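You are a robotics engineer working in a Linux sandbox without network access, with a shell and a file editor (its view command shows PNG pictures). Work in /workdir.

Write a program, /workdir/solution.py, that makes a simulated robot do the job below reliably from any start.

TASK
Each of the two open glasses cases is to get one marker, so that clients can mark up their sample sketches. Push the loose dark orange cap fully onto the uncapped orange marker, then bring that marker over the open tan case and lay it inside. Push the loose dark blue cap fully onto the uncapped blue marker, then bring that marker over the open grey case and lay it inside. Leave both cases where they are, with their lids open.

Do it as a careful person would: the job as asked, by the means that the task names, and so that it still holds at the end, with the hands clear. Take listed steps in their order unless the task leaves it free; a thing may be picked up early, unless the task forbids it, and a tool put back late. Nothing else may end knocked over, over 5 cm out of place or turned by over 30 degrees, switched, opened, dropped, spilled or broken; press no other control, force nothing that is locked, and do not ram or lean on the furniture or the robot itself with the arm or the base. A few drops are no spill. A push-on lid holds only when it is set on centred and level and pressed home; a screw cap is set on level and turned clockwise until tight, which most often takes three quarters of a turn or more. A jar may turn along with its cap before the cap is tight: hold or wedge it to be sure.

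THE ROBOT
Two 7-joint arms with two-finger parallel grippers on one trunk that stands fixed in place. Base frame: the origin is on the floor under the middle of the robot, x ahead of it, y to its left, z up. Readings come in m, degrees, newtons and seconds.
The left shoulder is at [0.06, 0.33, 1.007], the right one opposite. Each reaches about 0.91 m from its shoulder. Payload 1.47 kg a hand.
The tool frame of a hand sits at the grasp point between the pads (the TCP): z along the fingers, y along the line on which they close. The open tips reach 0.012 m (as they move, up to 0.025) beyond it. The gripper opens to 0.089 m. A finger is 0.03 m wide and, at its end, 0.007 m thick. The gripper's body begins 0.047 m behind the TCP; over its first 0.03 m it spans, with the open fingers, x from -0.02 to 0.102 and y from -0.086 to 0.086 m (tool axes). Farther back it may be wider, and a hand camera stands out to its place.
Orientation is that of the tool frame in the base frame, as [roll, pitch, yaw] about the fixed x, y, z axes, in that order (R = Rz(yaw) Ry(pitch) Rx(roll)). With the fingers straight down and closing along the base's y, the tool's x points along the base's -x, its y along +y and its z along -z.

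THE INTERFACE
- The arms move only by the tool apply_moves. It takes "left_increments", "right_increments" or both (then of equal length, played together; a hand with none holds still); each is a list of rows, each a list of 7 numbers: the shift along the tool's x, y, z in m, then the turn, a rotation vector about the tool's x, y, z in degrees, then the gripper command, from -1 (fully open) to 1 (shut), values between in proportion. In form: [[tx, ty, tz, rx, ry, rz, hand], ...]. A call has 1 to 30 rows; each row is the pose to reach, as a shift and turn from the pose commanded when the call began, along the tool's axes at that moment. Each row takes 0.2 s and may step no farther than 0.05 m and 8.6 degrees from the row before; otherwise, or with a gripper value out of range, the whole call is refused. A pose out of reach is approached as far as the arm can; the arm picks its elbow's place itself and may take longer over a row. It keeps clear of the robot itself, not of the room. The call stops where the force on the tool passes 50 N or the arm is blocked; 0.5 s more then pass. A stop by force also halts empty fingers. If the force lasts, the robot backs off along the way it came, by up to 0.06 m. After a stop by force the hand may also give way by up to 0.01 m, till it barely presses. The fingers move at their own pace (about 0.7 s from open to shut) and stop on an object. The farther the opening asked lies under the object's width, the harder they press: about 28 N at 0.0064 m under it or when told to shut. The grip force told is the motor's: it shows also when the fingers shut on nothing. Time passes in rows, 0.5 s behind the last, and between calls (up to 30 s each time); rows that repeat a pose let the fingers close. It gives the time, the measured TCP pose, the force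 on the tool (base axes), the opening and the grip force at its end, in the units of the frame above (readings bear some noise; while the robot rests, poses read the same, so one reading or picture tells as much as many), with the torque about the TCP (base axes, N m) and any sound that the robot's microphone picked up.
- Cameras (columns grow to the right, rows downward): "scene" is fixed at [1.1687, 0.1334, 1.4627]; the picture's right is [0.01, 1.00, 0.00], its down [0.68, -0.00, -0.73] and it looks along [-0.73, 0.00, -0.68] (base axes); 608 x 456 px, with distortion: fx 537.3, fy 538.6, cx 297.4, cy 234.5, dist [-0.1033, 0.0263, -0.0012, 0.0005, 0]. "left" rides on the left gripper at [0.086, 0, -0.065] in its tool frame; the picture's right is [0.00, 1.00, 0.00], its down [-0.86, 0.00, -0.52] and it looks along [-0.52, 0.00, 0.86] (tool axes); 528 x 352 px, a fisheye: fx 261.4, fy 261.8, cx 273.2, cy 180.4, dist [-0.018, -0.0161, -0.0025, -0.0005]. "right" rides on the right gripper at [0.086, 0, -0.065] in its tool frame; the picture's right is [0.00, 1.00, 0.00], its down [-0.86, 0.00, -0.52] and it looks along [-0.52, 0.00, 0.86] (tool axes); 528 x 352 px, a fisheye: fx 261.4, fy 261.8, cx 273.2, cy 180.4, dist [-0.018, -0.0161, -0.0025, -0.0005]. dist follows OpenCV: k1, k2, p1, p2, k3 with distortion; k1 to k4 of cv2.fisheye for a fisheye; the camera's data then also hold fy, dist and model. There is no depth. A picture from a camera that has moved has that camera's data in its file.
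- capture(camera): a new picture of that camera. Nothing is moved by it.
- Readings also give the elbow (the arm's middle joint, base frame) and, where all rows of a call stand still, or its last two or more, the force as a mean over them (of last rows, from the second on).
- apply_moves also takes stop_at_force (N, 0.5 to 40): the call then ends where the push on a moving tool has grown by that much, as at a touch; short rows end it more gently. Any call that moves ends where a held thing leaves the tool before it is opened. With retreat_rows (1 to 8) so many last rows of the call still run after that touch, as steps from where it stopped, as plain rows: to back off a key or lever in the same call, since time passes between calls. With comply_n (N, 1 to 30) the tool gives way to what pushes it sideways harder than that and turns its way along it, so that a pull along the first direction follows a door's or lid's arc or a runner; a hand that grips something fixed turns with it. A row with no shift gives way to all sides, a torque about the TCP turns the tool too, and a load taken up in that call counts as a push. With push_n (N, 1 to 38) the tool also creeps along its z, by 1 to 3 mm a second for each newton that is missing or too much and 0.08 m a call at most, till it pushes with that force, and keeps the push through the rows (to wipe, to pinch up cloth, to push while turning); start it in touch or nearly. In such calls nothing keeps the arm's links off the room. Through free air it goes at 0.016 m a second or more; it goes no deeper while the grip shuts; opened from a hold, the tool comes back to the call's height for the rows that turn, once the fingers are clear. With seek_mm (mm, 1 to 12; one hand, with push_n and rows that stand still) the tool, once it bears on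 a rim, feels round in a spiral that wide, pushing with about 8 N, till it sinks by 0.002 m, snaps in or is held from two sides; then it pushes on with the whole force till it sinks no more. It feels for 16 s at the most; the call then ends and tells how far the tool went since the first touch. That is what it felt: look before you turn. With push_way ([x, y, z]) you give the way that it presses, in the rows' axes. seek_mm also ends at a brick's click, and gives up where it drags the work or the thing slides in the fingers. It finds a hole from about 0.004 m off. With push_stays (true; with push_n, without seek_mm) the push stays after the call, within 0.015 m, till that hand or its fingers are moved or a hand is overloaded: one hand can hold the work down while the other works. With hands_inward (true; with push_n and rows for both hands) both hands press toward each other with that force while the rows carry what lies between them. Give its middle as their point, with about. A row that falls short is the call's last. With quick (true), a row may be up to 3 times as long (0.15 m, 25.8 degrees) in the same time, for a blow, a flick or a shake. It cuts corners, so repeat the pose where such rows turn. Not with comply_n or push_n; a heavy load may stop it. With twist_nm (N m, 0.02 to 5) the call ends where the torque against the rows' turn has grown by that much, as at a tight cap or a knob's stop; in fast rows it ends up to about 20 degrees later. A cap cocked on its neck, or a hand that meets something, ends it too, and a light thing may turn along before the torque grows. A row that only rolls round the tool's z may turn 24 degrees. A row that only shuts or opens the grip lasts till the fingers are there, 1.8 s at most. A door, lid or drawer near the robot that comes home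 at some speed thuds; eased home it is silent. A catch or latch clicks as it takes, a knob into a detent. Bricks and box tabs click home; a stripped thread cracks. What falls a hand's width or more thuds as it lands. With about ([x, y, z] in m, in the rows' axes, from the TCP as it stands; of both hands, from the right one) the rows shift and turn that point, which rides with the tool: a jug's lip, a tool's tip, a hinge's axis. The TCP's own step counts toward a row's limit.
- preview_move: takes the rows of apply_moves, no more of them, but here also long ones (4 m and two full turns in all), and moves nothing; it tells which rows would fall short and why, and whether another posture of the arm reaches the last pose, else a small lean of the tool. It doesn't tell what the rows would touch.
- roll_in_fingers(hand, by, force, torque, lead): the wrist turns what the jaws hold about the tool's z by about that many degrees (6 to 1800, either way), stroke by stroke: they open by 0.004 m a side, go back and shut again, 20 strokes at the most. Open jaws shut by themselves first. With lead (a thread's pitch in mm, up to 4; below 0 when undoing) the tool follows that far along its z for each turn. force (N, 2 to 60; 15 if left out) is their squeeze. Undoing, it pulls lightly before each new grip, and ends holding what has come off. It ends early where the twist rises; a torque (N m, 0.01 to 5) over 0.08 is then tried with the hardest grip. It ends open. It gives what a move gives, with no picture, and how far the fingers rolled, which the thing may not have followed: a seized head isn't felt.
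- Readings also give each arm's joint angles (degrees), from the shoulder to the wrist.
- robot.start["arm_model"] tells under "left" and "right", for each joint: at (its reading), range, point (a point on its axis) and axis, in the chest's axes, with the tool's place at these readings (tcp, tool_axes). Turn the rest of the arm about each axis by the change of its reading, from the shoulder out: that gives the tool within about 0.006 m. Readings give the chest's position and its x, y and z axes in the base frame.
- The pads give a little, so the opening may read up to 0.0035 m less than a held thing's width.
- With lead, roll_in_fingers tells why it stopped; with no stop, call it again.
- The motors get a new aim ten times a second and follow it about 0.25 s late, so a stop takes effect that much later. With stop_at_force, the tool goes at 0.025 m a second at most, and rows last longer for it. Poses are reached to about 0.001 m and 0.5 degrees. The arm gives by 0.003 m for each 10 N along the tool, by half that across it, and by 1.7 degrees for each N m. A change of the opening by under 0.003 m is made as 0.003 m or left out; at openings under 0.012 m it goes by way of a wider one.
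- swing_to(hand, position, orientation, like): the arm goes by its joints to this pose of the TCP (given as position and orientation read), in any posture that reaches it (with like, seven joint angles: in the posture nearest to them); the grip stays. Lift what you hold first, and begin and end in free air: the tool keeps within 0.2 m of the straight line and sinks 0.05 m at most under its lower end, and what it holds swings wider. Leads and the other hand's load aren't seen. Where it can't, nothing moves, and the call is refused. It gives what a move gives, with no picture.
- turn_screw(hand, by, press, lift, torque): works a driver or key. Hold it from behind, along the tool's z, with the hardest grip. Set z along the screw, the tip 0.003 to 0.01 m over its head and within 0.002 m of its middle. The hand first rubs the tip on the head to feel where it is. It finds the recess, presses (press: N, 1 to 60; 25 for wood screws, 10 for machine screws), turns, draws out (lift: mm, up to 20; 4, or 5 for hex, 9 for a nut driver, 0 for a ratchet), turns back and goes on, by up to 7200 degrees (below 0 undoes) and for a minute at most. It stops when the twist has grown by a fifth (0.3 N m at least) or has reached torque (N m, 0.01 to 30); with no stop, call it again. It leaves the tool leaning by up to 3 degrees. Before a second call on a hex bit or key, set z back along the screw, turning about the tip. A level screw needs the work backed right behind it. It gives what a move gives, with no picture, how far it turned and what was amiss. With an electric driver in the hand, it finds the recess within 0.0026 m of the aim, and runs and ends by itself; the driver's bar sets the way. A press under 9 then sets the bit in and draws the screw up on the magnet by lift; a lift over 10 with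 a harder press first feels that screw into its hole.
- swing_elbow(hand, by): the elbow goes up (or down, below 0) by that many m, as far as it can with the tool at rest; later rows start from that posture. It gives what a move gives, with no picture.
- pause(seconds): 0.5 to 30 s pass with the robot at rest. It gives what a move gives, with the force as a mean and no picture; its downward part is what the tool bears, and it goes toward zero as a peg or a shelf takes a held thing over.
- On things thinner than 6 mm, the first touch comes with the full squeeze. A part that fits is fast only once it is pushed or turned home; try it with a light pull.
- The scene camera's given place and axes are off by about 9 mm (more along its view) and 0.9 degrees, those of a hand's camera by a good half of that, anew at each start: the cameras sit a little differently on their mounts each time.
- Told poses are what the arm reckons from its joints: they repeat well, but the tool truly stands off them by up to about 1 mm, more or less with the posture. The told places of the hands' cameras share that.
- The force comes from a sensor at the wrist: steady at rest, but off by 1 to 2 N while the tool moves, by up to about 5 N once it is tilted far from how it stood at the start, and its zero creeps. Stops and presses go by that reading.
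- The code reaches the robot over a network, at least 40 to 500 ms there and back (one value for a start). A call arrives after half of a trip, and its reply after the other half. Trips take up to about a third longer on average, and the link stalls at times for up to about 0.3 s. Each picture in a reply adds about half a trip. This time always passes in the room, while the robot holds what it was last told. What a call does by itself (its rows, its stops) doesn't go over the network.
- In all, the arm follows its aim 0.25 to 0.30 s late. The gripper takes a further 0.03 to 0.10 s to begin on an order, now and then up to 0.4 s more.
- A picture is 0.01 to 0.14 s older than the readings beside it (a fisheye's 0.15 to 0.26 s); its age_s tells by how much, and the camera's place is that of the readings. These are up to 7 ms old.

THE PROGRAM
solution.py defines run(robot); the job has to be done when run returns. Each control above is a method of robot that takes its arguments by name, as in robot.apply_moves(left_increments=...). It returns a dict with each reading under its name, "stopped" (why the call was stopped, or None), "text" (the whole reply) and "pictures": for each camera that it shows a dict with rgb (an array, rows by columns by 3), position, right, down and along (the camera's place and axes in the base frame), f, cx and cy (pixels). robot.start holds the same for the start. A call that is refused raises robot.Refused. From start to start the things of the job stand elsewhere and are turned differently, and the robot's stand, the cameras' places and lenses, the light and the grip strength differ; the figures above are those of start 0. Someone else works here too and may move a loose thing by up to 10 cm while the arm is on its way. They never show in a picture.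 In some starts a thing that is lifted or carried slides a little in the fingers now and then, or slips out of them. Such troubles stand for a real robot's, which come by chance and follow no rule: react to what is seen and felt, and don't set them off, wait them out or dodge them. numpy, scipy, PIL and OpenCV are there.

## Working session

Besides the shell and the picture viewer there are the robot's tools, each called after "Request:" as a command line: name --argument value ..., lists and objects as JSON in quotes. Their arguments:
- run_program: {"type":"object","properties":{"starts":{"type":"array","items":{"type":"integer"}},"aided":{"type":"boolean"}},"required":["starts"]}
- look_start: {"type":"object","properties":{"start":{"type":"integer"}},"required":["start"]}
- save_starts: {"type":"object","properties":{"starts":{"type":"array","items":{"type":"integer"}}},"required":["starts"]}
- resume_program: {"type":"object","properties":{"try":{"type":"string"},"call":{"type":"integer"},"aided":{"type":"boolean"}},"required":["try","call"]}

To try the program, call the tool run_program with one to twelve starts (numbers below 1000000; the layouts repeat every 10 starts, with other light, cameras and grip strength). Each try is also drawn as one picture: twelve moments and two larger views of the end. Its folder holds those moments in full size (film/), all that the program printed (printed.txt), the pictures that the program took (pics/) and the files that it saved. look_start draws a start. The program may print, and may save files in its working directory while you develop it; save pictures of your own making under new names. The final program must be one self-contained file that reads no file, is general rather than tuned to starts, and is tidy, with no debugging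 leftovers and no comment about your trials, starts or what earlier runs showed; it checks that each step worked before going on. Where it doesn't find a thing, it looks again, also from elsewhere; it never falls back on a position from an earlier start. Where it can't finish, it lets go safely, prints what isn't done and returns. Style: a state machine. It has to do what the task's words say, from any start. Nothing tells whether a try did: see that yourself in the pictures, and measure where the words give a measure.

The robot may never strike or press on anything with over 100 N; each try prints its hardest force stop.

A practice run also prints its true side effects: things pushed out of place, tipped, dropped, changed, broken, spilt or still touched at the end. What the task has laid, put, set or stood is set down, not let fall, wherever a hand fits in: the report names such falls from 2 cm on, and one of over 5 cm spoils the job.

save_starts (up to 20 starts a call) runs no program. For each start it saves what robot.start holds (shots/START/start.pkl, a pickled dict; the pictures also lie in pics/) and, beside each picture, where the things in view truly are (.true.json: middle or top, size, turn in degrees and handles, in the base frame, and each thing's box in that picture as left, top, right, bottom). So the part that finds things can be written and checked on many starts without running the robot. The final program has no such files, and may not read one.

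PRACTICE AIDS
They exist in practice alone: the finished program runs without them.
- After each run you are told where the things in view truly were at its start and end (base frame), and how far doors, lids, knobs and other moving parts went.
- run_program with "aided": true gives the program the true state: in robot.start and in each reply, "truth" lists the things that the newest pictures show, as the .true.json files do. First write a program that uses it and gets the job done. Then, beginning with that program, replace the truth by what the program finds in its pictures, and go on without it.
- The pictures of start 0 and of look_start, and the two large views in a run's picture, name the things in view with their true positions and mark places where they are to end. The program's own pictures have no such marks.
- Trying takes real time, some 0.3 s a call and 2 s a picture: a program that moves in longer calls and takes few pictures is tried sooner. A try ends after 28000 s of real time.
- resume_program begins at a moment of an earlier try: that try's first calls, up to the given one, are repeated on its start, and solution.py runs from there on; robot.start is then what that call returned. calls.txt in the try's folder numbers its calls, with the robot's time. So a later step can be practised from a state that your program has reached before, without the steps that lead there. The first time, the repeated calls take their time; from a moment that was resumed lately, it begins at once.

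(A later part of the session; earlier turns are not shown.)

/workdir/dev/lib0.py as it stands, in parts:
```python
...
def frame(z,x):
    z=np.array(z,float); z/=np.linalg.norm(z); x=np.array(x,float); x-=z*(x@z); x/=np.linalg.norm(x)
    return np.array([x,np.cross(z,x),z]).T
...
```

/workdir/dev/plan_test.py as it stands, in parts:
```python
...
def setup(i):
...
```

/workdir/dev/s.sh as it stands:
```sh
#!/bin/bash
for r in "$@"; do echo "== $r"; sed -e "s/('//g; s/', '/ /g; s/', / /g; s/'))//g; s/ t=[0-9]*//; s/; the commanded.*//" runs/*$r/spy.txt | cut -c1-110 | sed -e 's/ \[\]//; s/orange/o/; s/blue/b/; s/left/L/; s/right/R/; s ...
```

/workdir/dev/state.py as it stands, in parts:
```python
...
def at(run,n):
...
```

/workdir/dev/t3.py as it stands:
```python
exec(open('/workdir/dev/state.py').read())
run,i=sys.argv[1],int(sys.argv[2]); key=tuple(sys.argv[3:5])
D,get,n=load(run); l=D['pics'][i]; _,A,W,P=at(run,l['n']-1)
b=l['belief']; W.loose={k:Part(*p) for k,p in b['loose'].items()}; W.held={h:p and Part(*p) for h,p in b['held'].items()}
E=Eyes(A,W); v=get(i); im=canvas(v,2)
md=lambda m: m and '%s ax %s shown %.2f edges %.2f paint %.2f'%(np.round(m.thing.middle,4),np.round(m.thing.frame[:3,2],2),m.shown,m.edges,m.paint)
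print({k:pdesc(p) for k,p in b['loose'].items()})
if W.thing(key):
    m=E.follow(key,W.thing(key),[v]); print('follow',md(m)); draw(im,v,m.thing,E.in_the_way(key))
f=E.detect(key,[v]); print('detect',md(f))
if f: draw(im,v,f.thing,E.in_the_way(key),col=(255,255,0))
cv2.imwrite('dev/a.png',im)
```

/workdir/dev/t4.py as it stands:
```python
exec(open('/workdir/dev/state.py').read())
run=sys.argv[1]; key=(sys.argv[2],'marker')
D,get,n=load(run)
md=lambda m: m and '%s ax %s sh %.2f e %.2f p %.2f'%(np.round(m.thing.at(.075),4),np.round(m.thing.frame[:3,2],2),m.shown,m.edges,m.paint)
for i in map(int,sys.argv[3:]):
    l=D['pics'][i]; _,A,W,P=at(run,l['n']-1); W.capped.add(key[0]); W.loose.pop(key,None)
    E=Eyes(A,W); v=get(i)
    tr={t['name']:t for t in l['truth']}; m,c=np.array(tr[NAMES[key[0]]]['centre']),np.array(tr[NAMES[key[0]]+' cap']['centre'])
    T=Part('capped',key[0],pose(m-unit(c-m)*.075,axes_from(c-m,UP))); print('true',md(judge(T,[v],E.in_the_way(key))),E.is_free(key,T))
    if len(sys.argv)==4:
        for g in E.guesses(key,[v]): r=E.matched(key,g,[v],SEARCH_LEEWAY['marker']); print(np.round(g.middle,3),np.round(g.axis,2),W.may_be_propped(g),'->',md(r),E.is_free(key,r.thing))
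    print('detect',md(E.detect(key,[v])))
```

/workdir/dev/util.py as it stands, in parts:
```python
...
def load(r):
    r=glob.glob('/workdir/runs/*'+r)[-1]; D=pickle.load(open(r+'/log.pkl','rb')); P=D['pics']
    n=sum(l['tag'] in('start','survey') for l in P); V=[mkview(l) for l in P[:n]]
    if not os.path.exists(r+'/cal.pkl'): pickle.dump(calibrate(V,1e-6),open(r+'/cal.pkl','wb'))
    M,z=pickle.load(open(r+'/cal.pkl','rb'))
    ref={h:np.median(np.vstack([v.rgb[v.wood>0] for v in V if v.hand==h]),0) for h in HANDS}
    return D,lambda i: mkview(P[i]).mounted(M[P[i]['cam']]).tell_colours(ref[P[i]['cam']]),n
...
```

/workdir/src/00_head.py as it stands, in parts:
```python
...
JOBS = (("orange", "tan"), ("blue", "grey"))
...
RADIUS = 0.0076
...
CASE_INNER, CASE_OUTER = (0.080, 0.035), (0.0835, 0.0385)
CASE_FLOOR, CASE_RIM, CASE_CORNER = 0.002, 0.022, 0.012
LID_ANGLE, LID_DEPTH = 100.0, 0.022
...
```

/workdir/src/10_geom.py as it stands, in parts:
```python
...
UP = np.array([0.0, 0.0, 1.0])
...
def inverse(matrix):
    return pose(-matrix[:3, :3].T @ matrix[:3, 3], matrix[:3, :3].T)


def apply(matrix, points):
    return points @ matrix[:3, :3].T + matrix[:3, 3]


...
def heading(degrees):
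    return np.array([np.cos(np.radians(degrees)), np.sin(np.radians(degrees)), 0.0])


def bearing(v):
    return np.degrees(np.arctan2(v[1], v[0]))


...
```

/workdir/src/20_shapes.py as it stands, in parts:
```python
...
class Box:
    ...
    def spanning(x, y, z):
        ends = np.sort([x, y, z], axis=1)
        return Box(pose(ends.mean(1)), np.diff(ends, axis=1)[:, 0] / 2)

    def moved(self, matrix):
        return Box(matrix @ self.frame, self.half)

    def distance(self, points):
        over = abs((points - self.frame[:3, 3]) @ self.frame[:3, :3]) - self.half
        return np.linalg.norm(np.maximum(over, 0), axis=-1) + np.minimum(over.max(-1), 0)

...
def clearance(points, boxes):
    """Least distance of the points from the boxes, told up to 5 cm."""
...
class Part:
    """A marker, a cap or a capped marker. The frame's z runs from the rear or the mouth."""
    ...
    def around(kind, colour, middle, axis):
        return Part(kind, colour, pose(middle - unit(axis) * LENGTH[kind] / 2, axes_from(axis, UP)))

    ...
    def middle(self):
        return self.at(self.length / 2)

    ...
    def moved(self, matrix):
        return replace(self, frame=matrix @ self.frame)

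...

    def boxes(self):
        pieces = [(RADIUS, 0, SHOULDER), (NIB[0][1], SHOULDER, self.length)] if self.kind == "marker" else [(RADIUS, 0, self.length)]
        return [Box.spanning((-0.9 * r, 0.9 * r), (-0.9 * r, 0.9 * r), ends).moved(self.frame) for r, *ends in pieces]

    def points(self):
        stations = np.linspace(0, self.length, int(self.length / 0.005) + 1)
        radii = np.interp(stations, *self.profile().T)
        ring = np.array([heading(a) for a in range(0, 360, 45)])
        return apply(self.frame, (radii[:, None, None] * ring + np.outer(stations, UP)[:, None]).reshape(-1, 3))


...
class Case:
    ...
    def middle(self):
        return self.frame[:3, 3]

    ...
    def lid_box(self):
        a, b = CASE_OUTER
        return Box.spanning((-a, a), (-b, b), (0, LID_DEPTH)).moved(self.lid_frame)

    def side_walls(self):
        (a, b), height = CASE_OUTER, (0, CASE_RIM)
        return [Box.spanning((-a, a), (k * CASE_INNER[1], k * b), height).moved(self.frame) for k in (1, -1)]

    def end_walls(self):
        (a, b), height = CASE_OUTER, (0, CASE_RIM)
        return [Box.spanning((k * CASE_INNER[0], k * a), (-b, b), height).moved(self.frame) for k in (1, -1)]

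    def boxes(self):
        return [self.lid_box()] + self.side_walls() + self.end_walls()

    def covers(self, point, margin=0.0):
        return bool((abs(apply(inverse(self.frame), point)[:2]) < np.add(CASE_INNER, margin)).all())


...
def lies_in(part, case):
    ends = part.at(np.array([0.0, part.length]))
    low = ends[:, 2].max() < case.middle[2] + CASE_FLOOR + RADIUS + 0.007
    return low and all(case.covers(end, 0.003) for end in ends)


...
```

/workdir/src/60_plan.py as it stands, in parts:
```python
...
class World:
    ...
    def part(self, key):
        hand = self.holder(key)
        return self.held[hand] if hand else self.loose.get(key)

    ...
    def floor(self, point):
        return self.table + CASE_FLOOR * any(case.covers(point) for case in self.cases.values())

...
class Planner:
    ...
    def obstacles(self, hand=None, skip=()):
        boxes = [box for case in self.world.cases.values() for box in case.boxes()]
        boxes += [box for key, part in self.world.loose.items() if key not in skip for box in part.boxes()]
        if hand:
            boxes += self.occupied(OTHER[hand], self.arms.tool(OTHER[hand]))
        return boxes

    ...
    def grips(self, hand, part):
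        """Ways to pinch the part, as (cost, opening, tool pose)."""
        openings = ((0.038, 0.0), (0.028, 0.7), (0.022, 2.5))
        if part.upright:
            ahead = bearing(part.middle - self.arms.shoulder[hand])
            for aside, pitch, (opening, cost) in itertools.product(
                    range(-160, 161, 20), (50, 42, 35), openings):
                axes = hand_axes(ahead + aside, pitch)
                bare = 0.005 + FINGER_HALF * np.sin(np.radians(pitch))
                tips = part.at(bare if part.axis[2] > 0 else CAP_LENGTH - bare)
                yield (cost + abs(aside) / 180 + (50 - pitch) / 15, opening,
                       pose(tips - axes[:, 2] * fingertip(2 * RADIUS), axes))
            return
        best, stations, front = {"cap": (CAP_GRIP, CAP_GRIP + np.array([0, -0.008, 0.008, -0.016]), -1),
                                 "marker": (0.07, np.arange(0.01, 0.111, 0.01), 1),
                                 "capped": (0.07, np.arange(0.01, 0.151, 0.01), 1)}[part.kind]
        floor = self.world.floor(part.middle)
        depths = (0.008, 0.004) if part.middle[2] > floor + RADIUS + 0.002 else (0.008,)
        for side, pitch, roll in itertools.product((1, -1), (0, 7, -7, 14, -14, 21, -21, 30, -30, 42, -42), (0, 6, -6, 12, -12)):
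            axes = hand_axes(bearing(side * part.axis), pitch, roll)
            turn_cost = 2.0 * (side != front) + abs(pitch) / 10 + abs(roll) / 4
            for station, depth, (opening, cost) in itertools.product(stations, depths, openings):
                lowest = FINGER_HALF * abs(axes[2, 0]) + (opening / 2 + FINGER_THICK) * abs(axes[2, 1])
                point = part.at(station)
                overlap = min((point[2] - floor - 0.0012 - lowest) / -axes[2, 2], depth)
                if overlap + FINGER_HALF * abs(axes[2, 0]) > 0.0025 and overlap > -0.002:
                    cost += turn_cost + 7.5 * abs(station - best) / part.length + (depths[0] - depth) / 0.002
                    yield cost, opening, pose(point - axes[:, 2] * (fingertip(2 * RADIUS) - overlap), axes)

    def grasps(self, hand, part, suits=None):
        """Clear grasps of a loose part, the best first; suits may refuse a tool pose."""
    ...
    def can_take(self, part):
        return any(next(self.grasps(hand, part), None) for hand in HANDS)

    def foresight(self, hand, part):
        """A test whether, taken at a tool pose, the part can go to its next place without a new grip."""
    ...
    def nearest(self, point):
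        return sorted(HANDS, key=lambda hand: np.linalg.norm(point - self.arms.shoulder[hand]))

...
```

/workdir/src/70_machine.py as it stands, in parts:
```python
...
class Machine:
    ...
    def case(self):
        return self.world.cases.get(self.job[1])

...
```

Request:
run_program --starts '[44,45,46,52,53]' --aided true

```text
start 44: the program ran to its end; ended at 1699 s after 1114 calls; force stops 0; side effects: marker blue on the floor; marker blue/cap on the floor; marker blue was dropped, not set down; picture: runs/017_start44/film.png
truly, at the start (base frame, m): carrot orange marker middle [0.695, -0.03, 0.758], turned -90.0 degrees; tan case top [0.577, 0.305, 0.752], turned 152.0 degrees; harbour blue marker middle [0.625, -0.08, 0.758], turned -90.0 degrees; grey case top [0.54, -0.221, 0.752], turned -90.0 degrees; tan case lid middle [0.548, 0.251, 0.808], turned to 100.0 degrees (shut 0.0, open 100.0); grey case lid middle [0.601, -0.221, 0.808], turned to 100.0 degrees (shut 0.0, open 100.0); grey glasses case middle [0.54, -0.221, 0.761], turned -90.0 degrees; harbour blue marker cap middle [0.58, 0.06, 0.769], turned -90.0 degrees; tan glasses case middle [0.577, 0.305, 0.761], turned 152.0 degrees; carrot orange marker cap middle [0.68, 0.05, 0.769], turned -90.0 degrees
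truly, at the end (base frame, m): carrot orange marker middle [0.579, 0.302, 0.769], turned 63.0 degrees; tan case top [0.575, 0.302, 0.752], turned 153.0 degrees; grey case top [0.54, -0.222, 0.752], turned -90.0 degrees; caliper slide middle [0.827, -0.416, 0.753], slid to 0.0 (shut 0.0, open 0.15); carrot orange marker cap middle [0.636, 0.274, 0.777], turned 152.0 degrees; caliper middle [0.824, -0.484, 0.752], turned -90.0 degrees; eraser middle [0.83, -0.31, 0.756], turned -20.0 degrees; grey case lid middle [0.601, -0.222, 0.808], turned to 100.0 degrees (shut 0.0, open 100.0); tan case lid middle [0.547, 0.247, 0.808], turned to 100.0 degrees (shut 0.0, open 100.0); tan glasses case middle [0.575, 0.302, 0.761], turned 153.0 degrees; grey glasses case middle [0.54, -0.222, 0.761], turned -90.0 degrees; black felt pen cap middle [0.886, -0.162, 0.757], turned -120.0 degrees; blank sheet middle [0.884, 0.632, 0.75], its own corners [[0.854, 0.806, 0.75], [0.708, 0.647, 0.75], [0.913, 0.458, 0.75], [1.06, 0.617, 0.75]], 100% lying open; lens cloth middle [0.97, -0.55, 0.75], its own corners [[0.89, -0.48, 0.75], [0.9, -0.63, 0.75], [1.05, -0.62, 0.75], [1.04, -0.47, 0.75]], 100% lying open; sunglasses sketch middle [1.018, 0.286, 0.75], its own corners [[0.844, 0.318, 0.75], [0.943, 0.126, 0.75], [1.191, 0.254, 0.75], [1.092, 0.446, 0.75]], 100% lying open; gold sunglasses middle [1.068, -0.348, 0.766], turned -95.0 degrees
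truly, parts that move: tan case lid turns from 0 (shut) to 100 (open) degrees: 100 at the start, 100 to 100 on the way, 100 at the end; grey case lid turns from 0 (shut) to 100 (open) degrees: 100 at the start, 100 to 100 on the way, 100 at the end; caliper slide slides from 0 (shut) to 150 (open) mm: 0 at the start, 0 to 0 on the way, 0 at the end; ruler roller turns from 0 (shut) to 360 (open) degrees: 0.1 at the start, 0.1 to 0.1 on the way, 0.1 at the end
{'The orange marker slipped out of t': 4, 'The orange cap slipped out of the ': 1, 'The blue cap slipped out of the le': 1, 'The blue marker slipped out of the': 4, 'Not done: the blue marker does not': 1}

start 45: the program ran to its end; ended at 861 s after 431 calls; force stops 0; side effects: marker blue was dropped, not set down; picture: runs/017_start45/film.png
truly, at the start (base frame, m): carrot orange marker middle [0.645, -0.03, 0.758], turned -90.0 degrees; tan case top [0.557, 0.189, 0.752], turned 12.0 degrees; harbour blue marker middle [0.575, -0.08, 0.758], turned -90.0 degrees; grey case top [0.501, -0.255, 0.752], turned -2.0 degrees; grey case lid middle [0.503, -0.194, 0.808], turned to 100.0 degrees (shut 0.0, open 100.0); grey glasses case middle [0.501, -0.255, 0.761], turned -2.0 degrees; tan case lid middle [0.544, 0.249, 0.808], turned to 100.0 degrees (shut 0.0, open 100.0); tan glasses case middle [0.557, 0.189, 0.761], turned 12.0 degrees; harbour blue marker cap middle [0.53, 0.06, 0.769], turned -90.0 degrees; carrot orange marker cap middle [0.63, 0.05, 0.769], turned -90.0 degrees; eraser middle [0.78, -0.31, 0.756], turned -20.0 degrees; black felt pen cap middle [0.836, -0.162, 0.757], turned -120.0 degrees; caliper slide middle [0.777, -0.417, 0.753], slid to 0.0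 (shut 0.0, open 0.15)
truly, at the end (base frame, m): carrot orange marker middle [0.551, 0.201, 0.76], turned -77.0 degrees; tan case top [0.557, 0.189, 0.752], turned 12.0 degrees; harbour blue marker middle [0.522, -0.232, 0.771], turned -4.0 degrees; grey case top [0.501, -0.255, 0.752], turned -2.0 degrees; tan case lid middle [0.544, 0.249, 0.808], turned to 100.0 degrees (shut 0.0, open 100.0); grey case lid middle [0.503, -0.194, 0.808], turned to 100.0 degrees (shut 0.0, open 100.0); grey glasses case middle [0.501, -0.255, 0.761], turned -2.0 degrees; carrot orange marker cap middle [0.613, 0.216, 0.76], turned 104.0 degrees; harbour blue marker cap middle [0.459, -0.236, 0.762], turned 94.0 degrees; tan glasses case middle [0.557, 0.189, 0.761], turned 12.0 degrees; eraser middle [0.78, -0.31, 0.756], turned -20.0 degrees; caliper slide middle [0.777, -0.417, 0.753], slid to 0.0 (shut 0.0, open 0.15); caliper middle [0.774, -0.484, 0.752], turned -90.0 degrees; black felt pen cap middle [0.836, -0.162, 0.757], turned -120.0 degrees; sunglasses sketch middle [0.968, 0.286, 0.75], its own corners [[0.794, 0.318, 0.75], [0.893, 0.126, 0.75], [1.141, 0.254, 0.75], [1.042, 0.446, 0.75]], 100% lying open; blank sheet middle [0.834, 0.632, 0.75], its own corners [[0.804, 0.806, 0.75], [0.658, 0.647, 0.75], [0.863, 0.458, 0.75], [1.01, 0.617, 0.75]], 100% lying open
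truly, parts that move: grey case lid turns from 0 (shut) to 100 (open) degrees: 100 at the start, 100 to 100 on the way, 100 at the end; tan case lid turns from 0 (shut) to 100 (open) degrees: 100 at the start, 100 to 100 on the way, 100 at the end; caliper slide slides from 0 (shut) to 150 (open) mm: 0 at the start, 0 to 0 on the way, 0 at the end; ruler roller turns from 0 (shut) to 360 (open) degrees: 0.1 at the start, 0.1 to 0.1 on the way, 0.1 at the end
{'The orange cap slipped out of the ': 3, 'The orange marker slipped out of t': 1, 'The blue marker slipped out of the': 4, 'The blue cap slipped out of the le': 1, 'Not done: the blue marker does not': 1}

start 46: the program ran to its end; ended at 550 s after 322 calls; force stops 0; side effects: none; picture: runs/017_start46/film.png
truly, at the start (base frame, m): carrot orange marker middle [0.695, 0.02, 0.758], turned -90.0 degrees; tan case top [0.523, 0.247, 0.752], turned 16.0 degrees; harbour blue marker middle [0.625, -0.03, 0.758], turned -90.0 degrees; grey case top [0.604, -0.196, 0.752], turned 3.0 degrees; tan case lid middle [0.506, 0.306, 0.808], turned to 100.0 degrees (shut 0.0, open 100.0); tan glasses case middle [0.523, 0.247, 0.761], turned 16.0 degrees; harbour blue marker cap middle [0.58, 0.11, 0.769], turned -90.0 degrees; grey case lid middle [0.601, -0.135, 0.808], turned to 100.0 degrees (shut 0.0, open 100.0); carrot orange marker cap middle [0.68, 0.1, 0.769], turned -90.0 degrees; grey glasses case middle [0.604, -0.196, 0.761], turned 3.0 degrees
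truly, at the end (base frame, m): carrot orange marker middle [0.516, 0.261, 0.76], turned 106.0 degrees; tan case top [0.523, 0.247, 0.752], turned 16.0 degrees; harbour blue marker middle [0.601, -0.174, 0.76], turned 93.0 degrees; grey case top [0.604, -0.196, 0.752], turned 3.0 degrees; tan case lid middle [0.506, 0.306, 0.808], turned to 100.0 degrees (shut 0.0, open 100.0); carrot orange marker cap middle [0.577, 0.278, 0.76], turned 106.0 degrees; tan glasses case middle [0.523, 0.247, 0.761], turned 16.0 degrees; grey glasses case middle [0.604, -0.196, 0.761], turned 3.0 degrees; grey case lid middle [0.601, -0.135, 0.808], turned to 100.0 degrees (shut 0.0, open 100.0); harbour blue marker cap middle [0.664, -0.17, 0.76], turned 93.0 degrees; caliper slide middle [0.827, -0.367, 0.753], slid to 0.0 (shut 0.0, open 0.15); eraser middle [0.83, -0.26, 0.756], turned -20.0 degrees; caliper middle [0.824, -0.434, 0.752], turned -90.0 degrees; black felt pen cap middle [0.886, -0.112, 0.757], turned -120.0 degrees; sunglasses sketch middle [1.018, 0.336, 0.75], its own corners [[0.844, 0.368, 0.75], [0.943, 0.176, 0.75], [1.191, 0.304, 0.75], [1.092, 0.496, 0.75]], 100% lying open; black felt pen middle [1.031, 0.234, 0.755], turned -49.0 degrees
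truly, parts that move: tan case lid turns from 0 (shut) to 100 (open) degrees: 100 at the start, 100 to 100 on the way, 100 at the end; grey case lid turns from 0 (shut) to 100 (open) degrees: 100 at the start, 100 to 100 on the way, 100 at the end; caliper slide slides from 0 (shut) to 150 (open) mm: 0 at the start, 0 to 0 on the way, 0 at the end; ruler roller turns from 0 (shut) to 360 (open) degrees: 0.1 at the start, 0.1 to 0.1 on the way, 0.1 at the end
{'The orange marker slipped out of t': 1, 'The blue marker slipped out of the': 2, 'Both markers are capped and lie in': 1}

start 52: the program ran to its end; ended at 579 s after 357 calls; force stops 0; side effects: none; picture: runs/017_start52/film.png
truly, at the start (base frame, m): carrot orange marker middle [0.695, -0.03, 0.758], turned -90.0 degrees; tan case top [0.492, 0.247, 0.752], turned -62.0 degrees; harbour blue marker middle [0.625, -0.08, 0.758], turned -90.0 degrees; grey case top [0.669, -0.182, 0.752], turned -20.0 degrees; tan case lid middle [0.546, 0.276, 0.808], turned to 100.0 degrees (shut 0.0, open 100.0); tan glasses case middle [0.492, 0.247, 0.761], turned -62.0 degrees; harbour blue marker cap middle [0.58, 0.06, 0.769], turned -90.0 degrees; grey case lid middle [0.689, -0.125, 0.808], turned to 100.0 degrees (shut 0.0, open 100.0); grey glasses case middle [0.669, -0.182, 0.761], turned -20.0 degrees; carrot orange marker cap middle [0.68, 0.05, 0.769], turned -90.0 degrees
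truly, at the end (base frame, m): carrot orange marker middle [0.49, 0.248, 0.76], turned 29.0 degrees; tan case top [0.493, 0.245, 0.752], turned -62.0 degrees; harbour blue marker middle [0.666, -0.183, 0.76], turned 69.0 degrees; grey case top [0.669, -0.182, 0.752], turned -20.0 degrees; tan case lid middle [0.547, 0.274, 0.808], turned to 100.0 degrees (shut 0.0, open 100.0); tan glasses case middle [0.493, 0.245, 0.761], turned -62.0 degrees; grey glasses case middle [0.669, -0.182, 0.761], turned -20.0 degrees; harbour blue marker cap middle [0.726, -0.204, 0.76], turned 71.0 degrees; carrot orange marker cap middle [0.52, 0.192, 0.76], turned 29.0 degrees; grey case lid middle [0.689, -0.125, 0.808], turned to 100.0 degrees (shut 0.0, open 100.0); eraser middle [0.83, -0.31, 0.756], turned -20.0 degrees; caliper slide middle [0.827, -0.417, 0.753], slid to 0.0 (shut 0.0, open 0.15); caliper middle [0.824, -0.484, 0.752], turned -90.0 degrees; black felt pen cap middle [0.886, -0.162, 0.757], turned -120.0 degrees; sunglasses sketch middle [1.018, 0.286, 0.75], its own corners [[0.844, 0.318, 0.75], [0.943, 0.126, 0.75], [1.191, 0.254, 0.75], [1.092, 0.446, 0.75]], 100% lying open
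truly, parts that move: tan case lid turns from 0 (shut) to 100 (open) degrees: 100 at the start, 100 to 100 on the way, 100 at the end; grey case lid turns from 0 (shut) to 100 (open) degrees: 100 at the start, 100 to 100 on the way, 100 at the end; caliper slide slides from 0 (shut) to 150 (open) mm: 0 at the start, 0 to 0 on the way, 0 at the end; ruler roller turns from 0 (shut) to 360 (open) degrees: 0.1 at the start, 0.1 to 0.1 on the way, 0.1 at the end
{'The orange marker slipped out of t': 1, 'The orange cap slipped out of the ': 1, 'The blue marker slipped out of the': 2, 'Both markers are capped and lie in': 1}

start 53: the program ran to its end; ended at 713 s after 429 calls; force stops 0; side effects: none; picture: runs/017_start53/film.png
truly, at the start (base frame, m): carrot orange marker middle [0.695, -0.03, 0.758], turned -90.0 degrees; tan case top [0.688, 0.165, 0.752], turned 80.0 degrees; harbour blue marker middle [0.625, -0.08, 0.758], turned -90.0 degrees; grey case top [0.615, -0.241, 0.752], turned -156.0 degrees; grey case lid middle [0.64, -0.297, 0.808], turned to 100.0 degrees (shut 0.0, open 100.0); tan case lid middle [0.628, 0.175, 0.808], turned to 100.0 degrees (shut 0.0, open 100.0); grey glasses case middle [0.615, -0.241, 0.761], turned -156.0 degrees; harbour blue marker cap middle [0.58, 0.06, 0.769], turned -90.0 degrees; tan glasses case middle [0.688, 0.165, 0.761], turned 80.0 degrees; carrot orange marker cap middle [0.68, 0.05, 0.769], turned -90.0 degrees
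truly, at the end (base frame, m): carrot orange marker middle [0.691, 0.168, 0.76], turned 170.0 degrees; tan case top [0.688, 0.165, 0.752], turned 80.0 degrees; harbour blue marker middle [0.612, -0.242, 0.76], turned -66.0 degrees; grey case top [0.615, -0.241, 0.752], turned -156.0 degrees; grey case lid middle [0.64, -0.297, 0.808], turned to 100.0 degrees (shut 0.0, open 100.0); grey glasses case middle [0.615, -0.241, 0.761], turned -156.0 degrees; tan case lid middle [0.628, 0.176, 0.808], turned to 100.0 degrees (shut 0.0, open 100.0); harbour blue marker cap middle [0.67, -0.216, 0.76], turned -66.0 degrees; tan glasses case middle [0.688, 0.165, 0.761], turned 80.0 degrees; eraser middle [0.83, -0.31, 0.756], turned -20.0 degrees; carrot orange marker cap middle [0.679, 0.106, 0.76], turned 170.0 degrees; caliper slide middle [0.827, -0.417, 0.753], slid to 0.0 (shut 0.0, open 0.15); caliper middle [0.824, -0.484, 0.752], turned -90.0 degrees; black felt pen cap middle [0.886, -0.162, 0.757], turned -120.0 degrees; sunglasses sketch middle [1.018, 0.286, 0.75], its own corners [[0.844, 0.318, 0.75], [0.943, 0.126, 0.75], [1.191, 0.254, 0.75], [1.092, 0.446, 0.75]], 100% lying open; blank sheet middle [0.884, 0.632, 0.75], its own corners [[0.854, 0.806, 0.75], [0.708, 0.647, 0.75], [0.913, 0.458, 0.75], [1.06, 0.617, 0.75]], 100% lying open
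truly, parts that move: grey case lid turns from 0 (shut) to 100 (open) degrees: 100 at the start, 100 to 100 on the way, 100 at the end; tan case lid turns from 0 (shut) to 100 (open) degrees: 100 at the start, 100 to 100 on the way, 100 at the end; caliper slide slides from 0 (shut) to 150 (open) mm: 0 at the start, 0 to 0 on the way, 0 at the end; ruler roller turns from 0 (shut) to 360 (open) degrees: 0.1 at the start, 0.1 to 0.1 on the way, 0.1 at the end
{'The orange marker slipped out of t': 3, 'The blue marker slipped out of the': 1, 'The blue cap slipped out of the ri': 1, 'Both markers are capped and lie in': 1}
```

```bash
cd /workdir && dev/s.sh 017_start44 017_start45
```

```text
== 017_start44
9 take L o m;22 sd; INJECT m [0.716 0.058 0.822];The o m slipped out of the L hand.;27 search;31 take L o m;40 sd;49 take R o cap;63 sd;73 take R o cap;83 sd; INJECT cap [ 0.693 -0.021 0.778];The o cap slipped out of the R hand.;87 search;91 take R o cap;102 sd;111 slip_on;138 press;172 take L o m;184 lay; INJECT capped [0.642 0.21 0.877];The o m slipped out of the L hand.;188 search;192 take L o m;201 lay; INJECT capped [0.693 0.251 0.805];The o m slipped out of the L hand.;205 search;209 take L o m;220 lay; INJECT capped [0.602 0.301 0.815];The o m slipped out of the L hand.;224 search;228 take L o m;232 take L o m;242 lay;255 take L o m;266 lay;276 take R b m;289 sd;299 take L b cap;314 sd; INJECT cap [0.581 0.058 0.807];The b cap slipped out of the L hand.;318 search;323 take L b cap;333 sd;342 slip_on;367 press;374 take R b m;380 press;380 press sb1;380 press sb2;380 take R b m sb4;390 sd sb4;401 slip_on sb4;427 press sb4;460 take R b m;The b m slipped out of the R hand.;474 search;479 take R b m;490 lay; INJECT capped [ 0.562 -0.184 0.899];The b m slipped out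 of the R hand.;496 search;500 take R b m;510 lay; INJECT capped [ 0.533 -0.22 0.824];The b m slipped out of the R hand.;514 search;518 take R b m;522 take R b m;525 take R b m;528 take R b m;538 lay; INJECT capped [ 0.544 -0.226 0.878];The b m slipped out of the R hand.;542 search; cpu 10.6 search;590 search; cpu 10.0 search;636 search; cpu 10.0 search;682 search; cpu 10.1 search;728 search; cpu 10.9 search;774 search; cpu 11.0 search;820 search; cpu 10.9 search;866 search; cpu 11.3 search;912 search; cpu 10.1 search;958 search;1004 search; cpu 10.4 search;1050 search; cpu 10.2 search;1096 give_up;Not done: the b m does not lie capped in the grey case.;
== 017_start45
9 take L o m;16 take L o m;26 sd;35 take L o cap;48 sd; INJECT cap [0.636 0.037 0.801];The o cap slipped out of the L hand.;52 search;56 take R b m any;69 sd;78 take L o cap;91 sd;The o cap slipped out of the L hand.;95 search;99 take L o cap;111 sd;The o cap slipped out of the L hand.;115 search;122 take L o cap;135 sd;145 slip_on;169 press;206 take L o m;218 lay; INJECT capped [0.559 0.183 0.817];The o m slipped out of the L hand.;222 search;226 take R b m;237 sd; INJECT m [ 0.56 -0.02 0.778];The b m slipped out of the R hand.;241 search;245 take L b cap;259 sd; INJECT cap [0.521 0.06 0.782];The b cap slipped out of the L hand.;263 search;269 take L b cap;278 sd;287 slip_on;313 press;346 take R b m;357 lay;The b m slipped out of the R hand.;361 search;365 take R b m;374 lay; INJECT capped [ 0.553 -0.185 0.902];The b m slipped out of the R hand.;378 search;382 take R b m;393 lay; INJECT capped [ 0.523 -0.232 0.876];The b m slipped out of the R hand.;398 search; cpu 10.1 decide;402 shove L b m any; cpu 14.5 shove;402 search sb1; cpu 10.0 decide;405 shove R b m any sb1; cpu 14.9 shove;405 search sb2;408 shove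 L b m any sb2; cpu 16.1 shove;408 search sb3;411 shove R b m any sb3; cpu 16.6 shove;411 search sb4; cpu 10.0 decide;414 shove L b m any sb4; cpu 16.7 shove;414 search sb5;417 give_up sb5;Not done: the b m does not lie capped in the grey case.;
```

```bash
cd /workdir && export OMP_NUM_THREADS=1 OPENBLAS_NUM_THREADS=1 && cat dev/fuzz.py dev/show.py; python3 - <<'E'
exec(open('/workdir/dev/state.py').read())
D=pickle.load(open('runs/017_start45/log.pkl','rb'))
for i,l in enumerate(D['pics']):
    if l['n']>395: print(i,l['n'],l['tag'],l['cam'])
D,A,W,P=at('017_start45',402); m=W.loose['blue','marker']; c=W.cases['grey']
print(apply(inverse(c.frame),m.at(np.array([0,m.length]))))
E
```

```text
exec(open('/workdir/dev/plan_test.py').read().split("if __name__")[0])
rng=np.random.default_rng(int(sys.argv[1])); kind=sys.argv[2]; N=int(sys.argv[3]); res=Counter(); T=Counter()
for it in range(N):
    i=it%10; A,W,P,o=setup(i); col,cc=JOBS[rng.integers(2)]; case=W.cases[cc]
    if kind!='cap': del W.loose[col,'cap']
    key=(col,'cap' if kind=='cap' else 'marker'); del W.loose[key]
    bx=P.obstacles()
    while True:
        m=apply(case.frame,np.array([rng.uniform(-.15,.15),rng.uniform(-.1,.14),0])); p=W.resting(Part.around(kind,col,m,heading(rng.uniform(0,360))))
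        c=clearance(p.points(),bx)
        if 0<c<0.012 and m[0]>o[0]-0.25: break
    W.loose[key]=p; t=time.time(); loc=apply(inverse(case.frame),p.middle)
    if kind=='capped' and any(next(P.grasps(h,p,P.foresight(h,p)),None) for h in P.nearest(case.middle)): r='direct'
    elif P.can_take(p): r='take'
    elif case.covers(p.middle): r='inside'
    elif next(P.shoves(p),None): r='shove'
    else: r='none'; print(i,cc,np.round(loc[:2],3),'%.0f'%wrap(bearing(p.axis)-bearing(case.frame[:3,0])),np.round(p.middle[:2],2),'%.0fs'%(time.time()-t))
    if time.time()-t>20: print('slow',i,cc,r,np.round(loc[:2],3),'%.0f'%wrap(bearing(p.axis)-bearing(case.frame[:3,0])),'%.0fs'%(time.time()-t))
    res[r]+=1; T[r]=max(T[r],round(time.time()-t))
print(kind,dict(res),dict(T))
exec(open('dev/util.py').read())
ims=[]
for a in sys.argv[2:]:
    r,idx=a.split(':'); D=pickle.load(open(glob.glob('runs/*'+r)[-1]+'/log.pkl','rb'))
    for i in idx.split(','):
        l=D['pics'][int(i)]; im=np.ascontiguousarray(l['pic']['rgb'][...,::-1]); cv2.putText(im,'%s %s %s #%d'%(r,i,l['tag'],l['n']),(5,15),0,0.45,(0,255,0)); ims.append(im)
cv2.imwrite('dev/a.png',grid(ims,int(sys.argv[1])))
86 402 search right
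87 405 search right
88 408 search right
89 411 search right
90 414 search right
91 417 search rightTraceback (most recent call last):
  File "<stdin>", line 5, in <module>
KeyError: ('blue', 'marker')
```

```bash
cd /workdir && export OMP_NUM_THREADS=1 OPENBLAS_NUM_THREADS=1 && python3 dev/t3.py 017_start45 86 blue marker; python3 dev/t4.py 017_start45 blue 86 87 88
```

```text
{('orange', 'marker'): 'capped [0.5558 0.2018 0.7596] ax [0.97 0.23 0.  ]'}
detect [ 0.5201 -0.2308  0.7822] ax [-1.   -0.07  0.01] shown 1.00 edges 0.77 paint 0.67
true [ 0.522 -0.232  0.771] ax [-0.99 -0.06 -0.14] sh 1.00 e 0.77 p 0.89 True
detect [ 0.5218 -0.2313  0.7695] ax [-0.99 -0.07 -0.09] sh 1.00 e 0.81 p 0.88
true [ 0.522 -0.232  0.771] ax [-0.99 -0.06 -0.14] sh 1.00 e 0.80 p 0.91 True
detect [ 0.5221 -0.2311  0.7708] ax [-0.99 -0.07 -0.11] sh 1.00 e 0.79 p 0.89
true [ 0.522 -0.232  0.771] ax [-0.99 -0.06 -0.14] sh 1.00 e 0.77 p 0.91 True
detect [ 0.5214 -0.2307  0.7721] ax [-0.99 -0.07 -0.15] sh 1.00 e 0.80 p 0.91
```

View /workdir/dev/a.png

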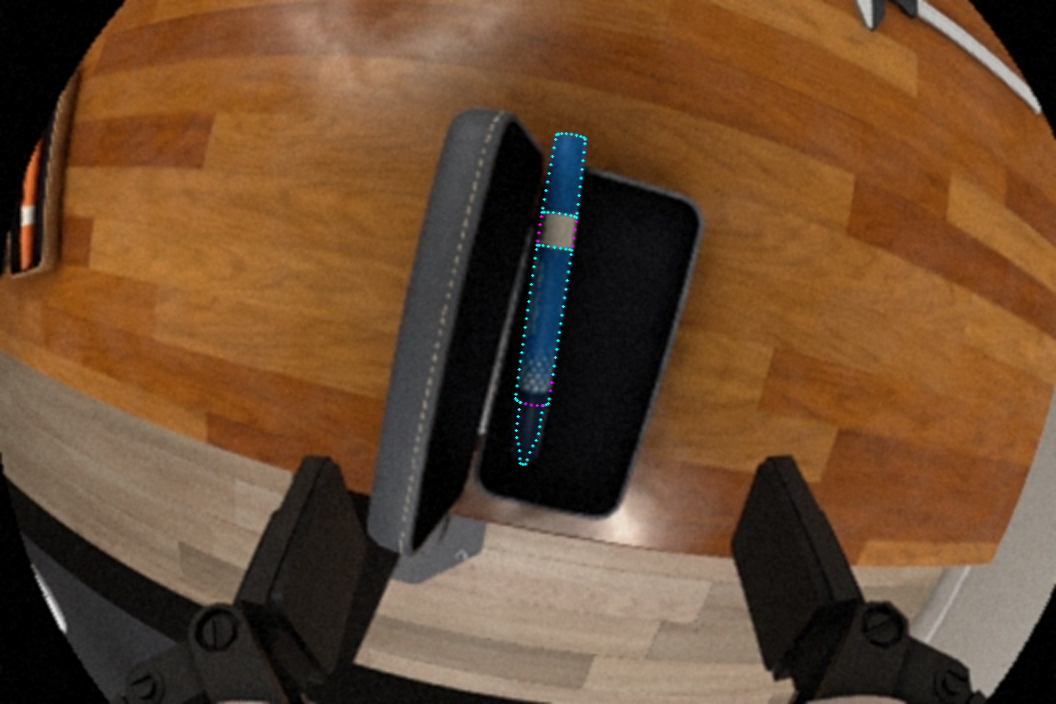

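```bash
cd /workdir && export OMP_NUM_THREADS=1 OPENBLAS_NUM_THREADS=1 && cat > dev/fuzz2.py <<'E'
exec(open('/workdir/dev/plan_test.py').read().split("if __name__")[0])
# capped markers dropped over their case, at rest on floor and rims
rng=np.random.default_rng(int(sys.argv[1])); N=int(sys.argv[2]); res=Counter(); T=Counter()
def settle(W,case,m,yaw):
    s=np.linspace(-.079,.079,80); P=m+np.outer(s,heading(yaw)); h=[]
    walls=case.side_walls()+case.end_walls()
    for p in P:
        p=np.array([p[0],p[1],W.table+0.011]); d=min(b.distance(p) for b in walls)
        h.append(max(W.floor(p)+RADIUS, W.table+CASE_RIM+np.sqrt(RADIUS**2-max(d,0)**2) if d<RADIUS*.7 else 0))
    h=np.array(h); best=max(((h[i]+(h[j]-h[i])*(-s[i])/(s[j]-s[i]),(h[j]-h[i])/(s[j]-s[i])) for i in range(40) for j in range(40,80)))
    return Part.around('capped',col,np.array([m[0],m[1],best[0]]),heading(yaw)+UP*best[1])
for it in range(N):
    i=it%10; A,W,P,o=setup(i); col,cc=JOBS[rng.integers(2)]; case=W.cases[cc]
    del W.loose[col,'cap'],W.loose[col,'marker']; key=(col,'marker')
    while True:
        m=apply(case.frame,np.array([rng.normal(0,.03),rng.uniform(-.03,.034),0])); p=settle(W,case,m,bearing(case.frame[:3,0])+rng.normal(0,14)+180*rng.integers(2))
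        if clearance(p.points(),P.obstacles())>-0.001 and not lies_in(p,case): break
    W.loose[key]=p; t=time.time(); loc=apply(inverse(case.frame),p.at(np.array([0,p.length])))
    if any(next(P.grasps(h,p,P.foresight(h,p)),None) for h in P.nearest(case.middle)): r='direct'
    elif P.can_take(p): r='take'
    else: r='none'; print(i,cc,np.round(loc*1000).astype(int).tolist(),'%.0fs'%(time.time()-t),flush=True)
    res[r]+=1; T[r]=max(T[r],round(time.time()-t))
print(dict(res),dict(T))
E
(python3 dev/fuzz2.py 1 30 > /tmp/f1 2>&1 &  python3 dev/fuzz2.py 2 30 > /tmp/f2 2>&1; wait); cat /tmp/f1 /tmp/f2
```

```text
1 tan [[-64, 12, 10], [91, 34, 32]] 16s
2 grey [[86, 29, 31], [-69, 8, 10]] 10s
1 grey [[81, 8, 30], [-76, 28, 28]] 12s
7 tan [[68, 21, 10], [-89, 25, 31]] 9s
{'direct': 25, 'none': 4, 'take': 1} {'direct': 5, 'none': 16, 'take': 13}
2 tan [[-88, 4, 31], [68, 22, 10]] 14s
3 grey [[-62, 11, 10], [95, 16, 32]] 9s
1 grey [[-74, 22, 10], [83, 25, 30]] 14s
{'direct': 24, 'none': 3, 'take': 3} {'direct': 5, 'none': 14, 'take': 20}
```

```bash
cd /workdir && export OMP_NUM_THREADS=1 OPENBLAS_NUM_THREADS=1 && python3 - <<'E'
p='src/60_plan.py'; s=open(p).read()
s=s.replace('''        depths = (0.008, 0.004) if part.middle[2] > floor + RADIUS + 0.002 else (0.008,)
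        for side, pitch, roll in itertools.product((1, -1), (0, 7, -7, 14, -14, 21, -21, 30, -30, 42, -42), (0, 6, -6, 12, -12)):
''','''        propped = part.middle[2] > floor + RADIUS + 0.002
        depths, rolls = ((0.008, 0.004), (0, 8, -8, 17, -17, 27, -27)) if propped else ((0.008,), (0, 6, -6, 12, -12))
        for side, pitch, roll in itertools.product((1, -1), (0, 7, -7, 14, -14, 21, -21, 30, -30, 42, -42), rolls):
''')
open(p,'w').write(s)
E
(python3 dev/fuzz2.py 1 30 > /tmp/f1 2>&1 &  python3 dev/fuzz2.py 2 30 > /tmp/f2 2>&1; wait); cat /tmp/f1 /tmp/f2
```

```text
7 tan [[68, 21, 10], [-89, 25, 31]] 13s
{'direct': 29, 'none': 1} {'direct': 6, 'none': 13}
1 grey [[-74, 22, 10], [83, 25, 30]] 14s
{'direct': 28, 'take': 1, 'none': 1} {'direct': 6, 'take': 11, 'none': 14}
```

```bash
cd /workdir && export OMP_NUM_THREADS=1 OPENBLAS_NUM_THREADS=1 && grep -n "side_walls\|end_walls\|lid_box" src/* dev/*.py | cut -c1-140; python3 - <<'E'
p='src/20_shapes.py'; s=open(p).read()
old=s[s.index("    def side_walls"):s.index("    def covers")]
new='''    def boxes(self):
        """The walls of tray and lid, and the lid's back."""
        (a, b), (inner_a, inner_b), height = CASE_OUTER, CASE_INNER, (0, CASE_RIM)
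        walls = [Box.spanning(x, y, height) for k in (1, -1)
                 for x, y in (((-a, a), (k * inner_b, k * b)), ((k * inner_a, k * a), (-b, b)))]
        back, lid = Box.spanning((-a, a), (-b, b), (LID_DEPTH / 2, LID_DEPTH)), self.lid_frame
        return [wall.moved(self.frame) for wall in walls] + [box.moved(lid) for box in (*walls, back)]

'''
s=s.replace(old,new); open(p,'w').write(s)
p='dev/fuzz2.py'; s=open(p).read(); s=s.replace("case.side_walls()+case.end_walls()","case.boxes()[:4]").replace("clearance(p.points(),P.obstacles())>-0.001","clearance(p.points(),P.obstacles()+[case.lid_box()])>-0.001"); open(p,'w').write(s)
E
(python3 dev/fuzz2.py 1 30 > /tmp/f1 2>&1 &  python3 dev/fuzz2.py 2 30 > /tmp/f2 2>&1; wait); cat /tmp/f1 /tmp/f2
```

```text
src/20_shapes.py:157:    def lid_box(self):
src/20_shapes.py:161:    def side_walls(self):
src/20_shapes.py:165:    def end_walls(self):
src/20_shapes.py:170:        return [self.lid_box()] + self.side_walls() + self.end_walls()
src/45_fit.py:105:    lid = thing.lid_box()
src/60_plan.py:359:                            and self.room(marker, [hover, *steps], [case.lid_box()], table=False) > wanted
dev/col.py:25:            add('lining',apply(c.frame,np.array([[x,y,.0225] for x in np.r_[-.07:.071:.01] for y in np.r_[-.028:.029:.007]])),
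dev/fuzz2.py:6:    walls=case.side_walls()+case.end_walls()
{'direct': 30} {'direct': 9}
{'direct': 30} {'direct': 8}
```

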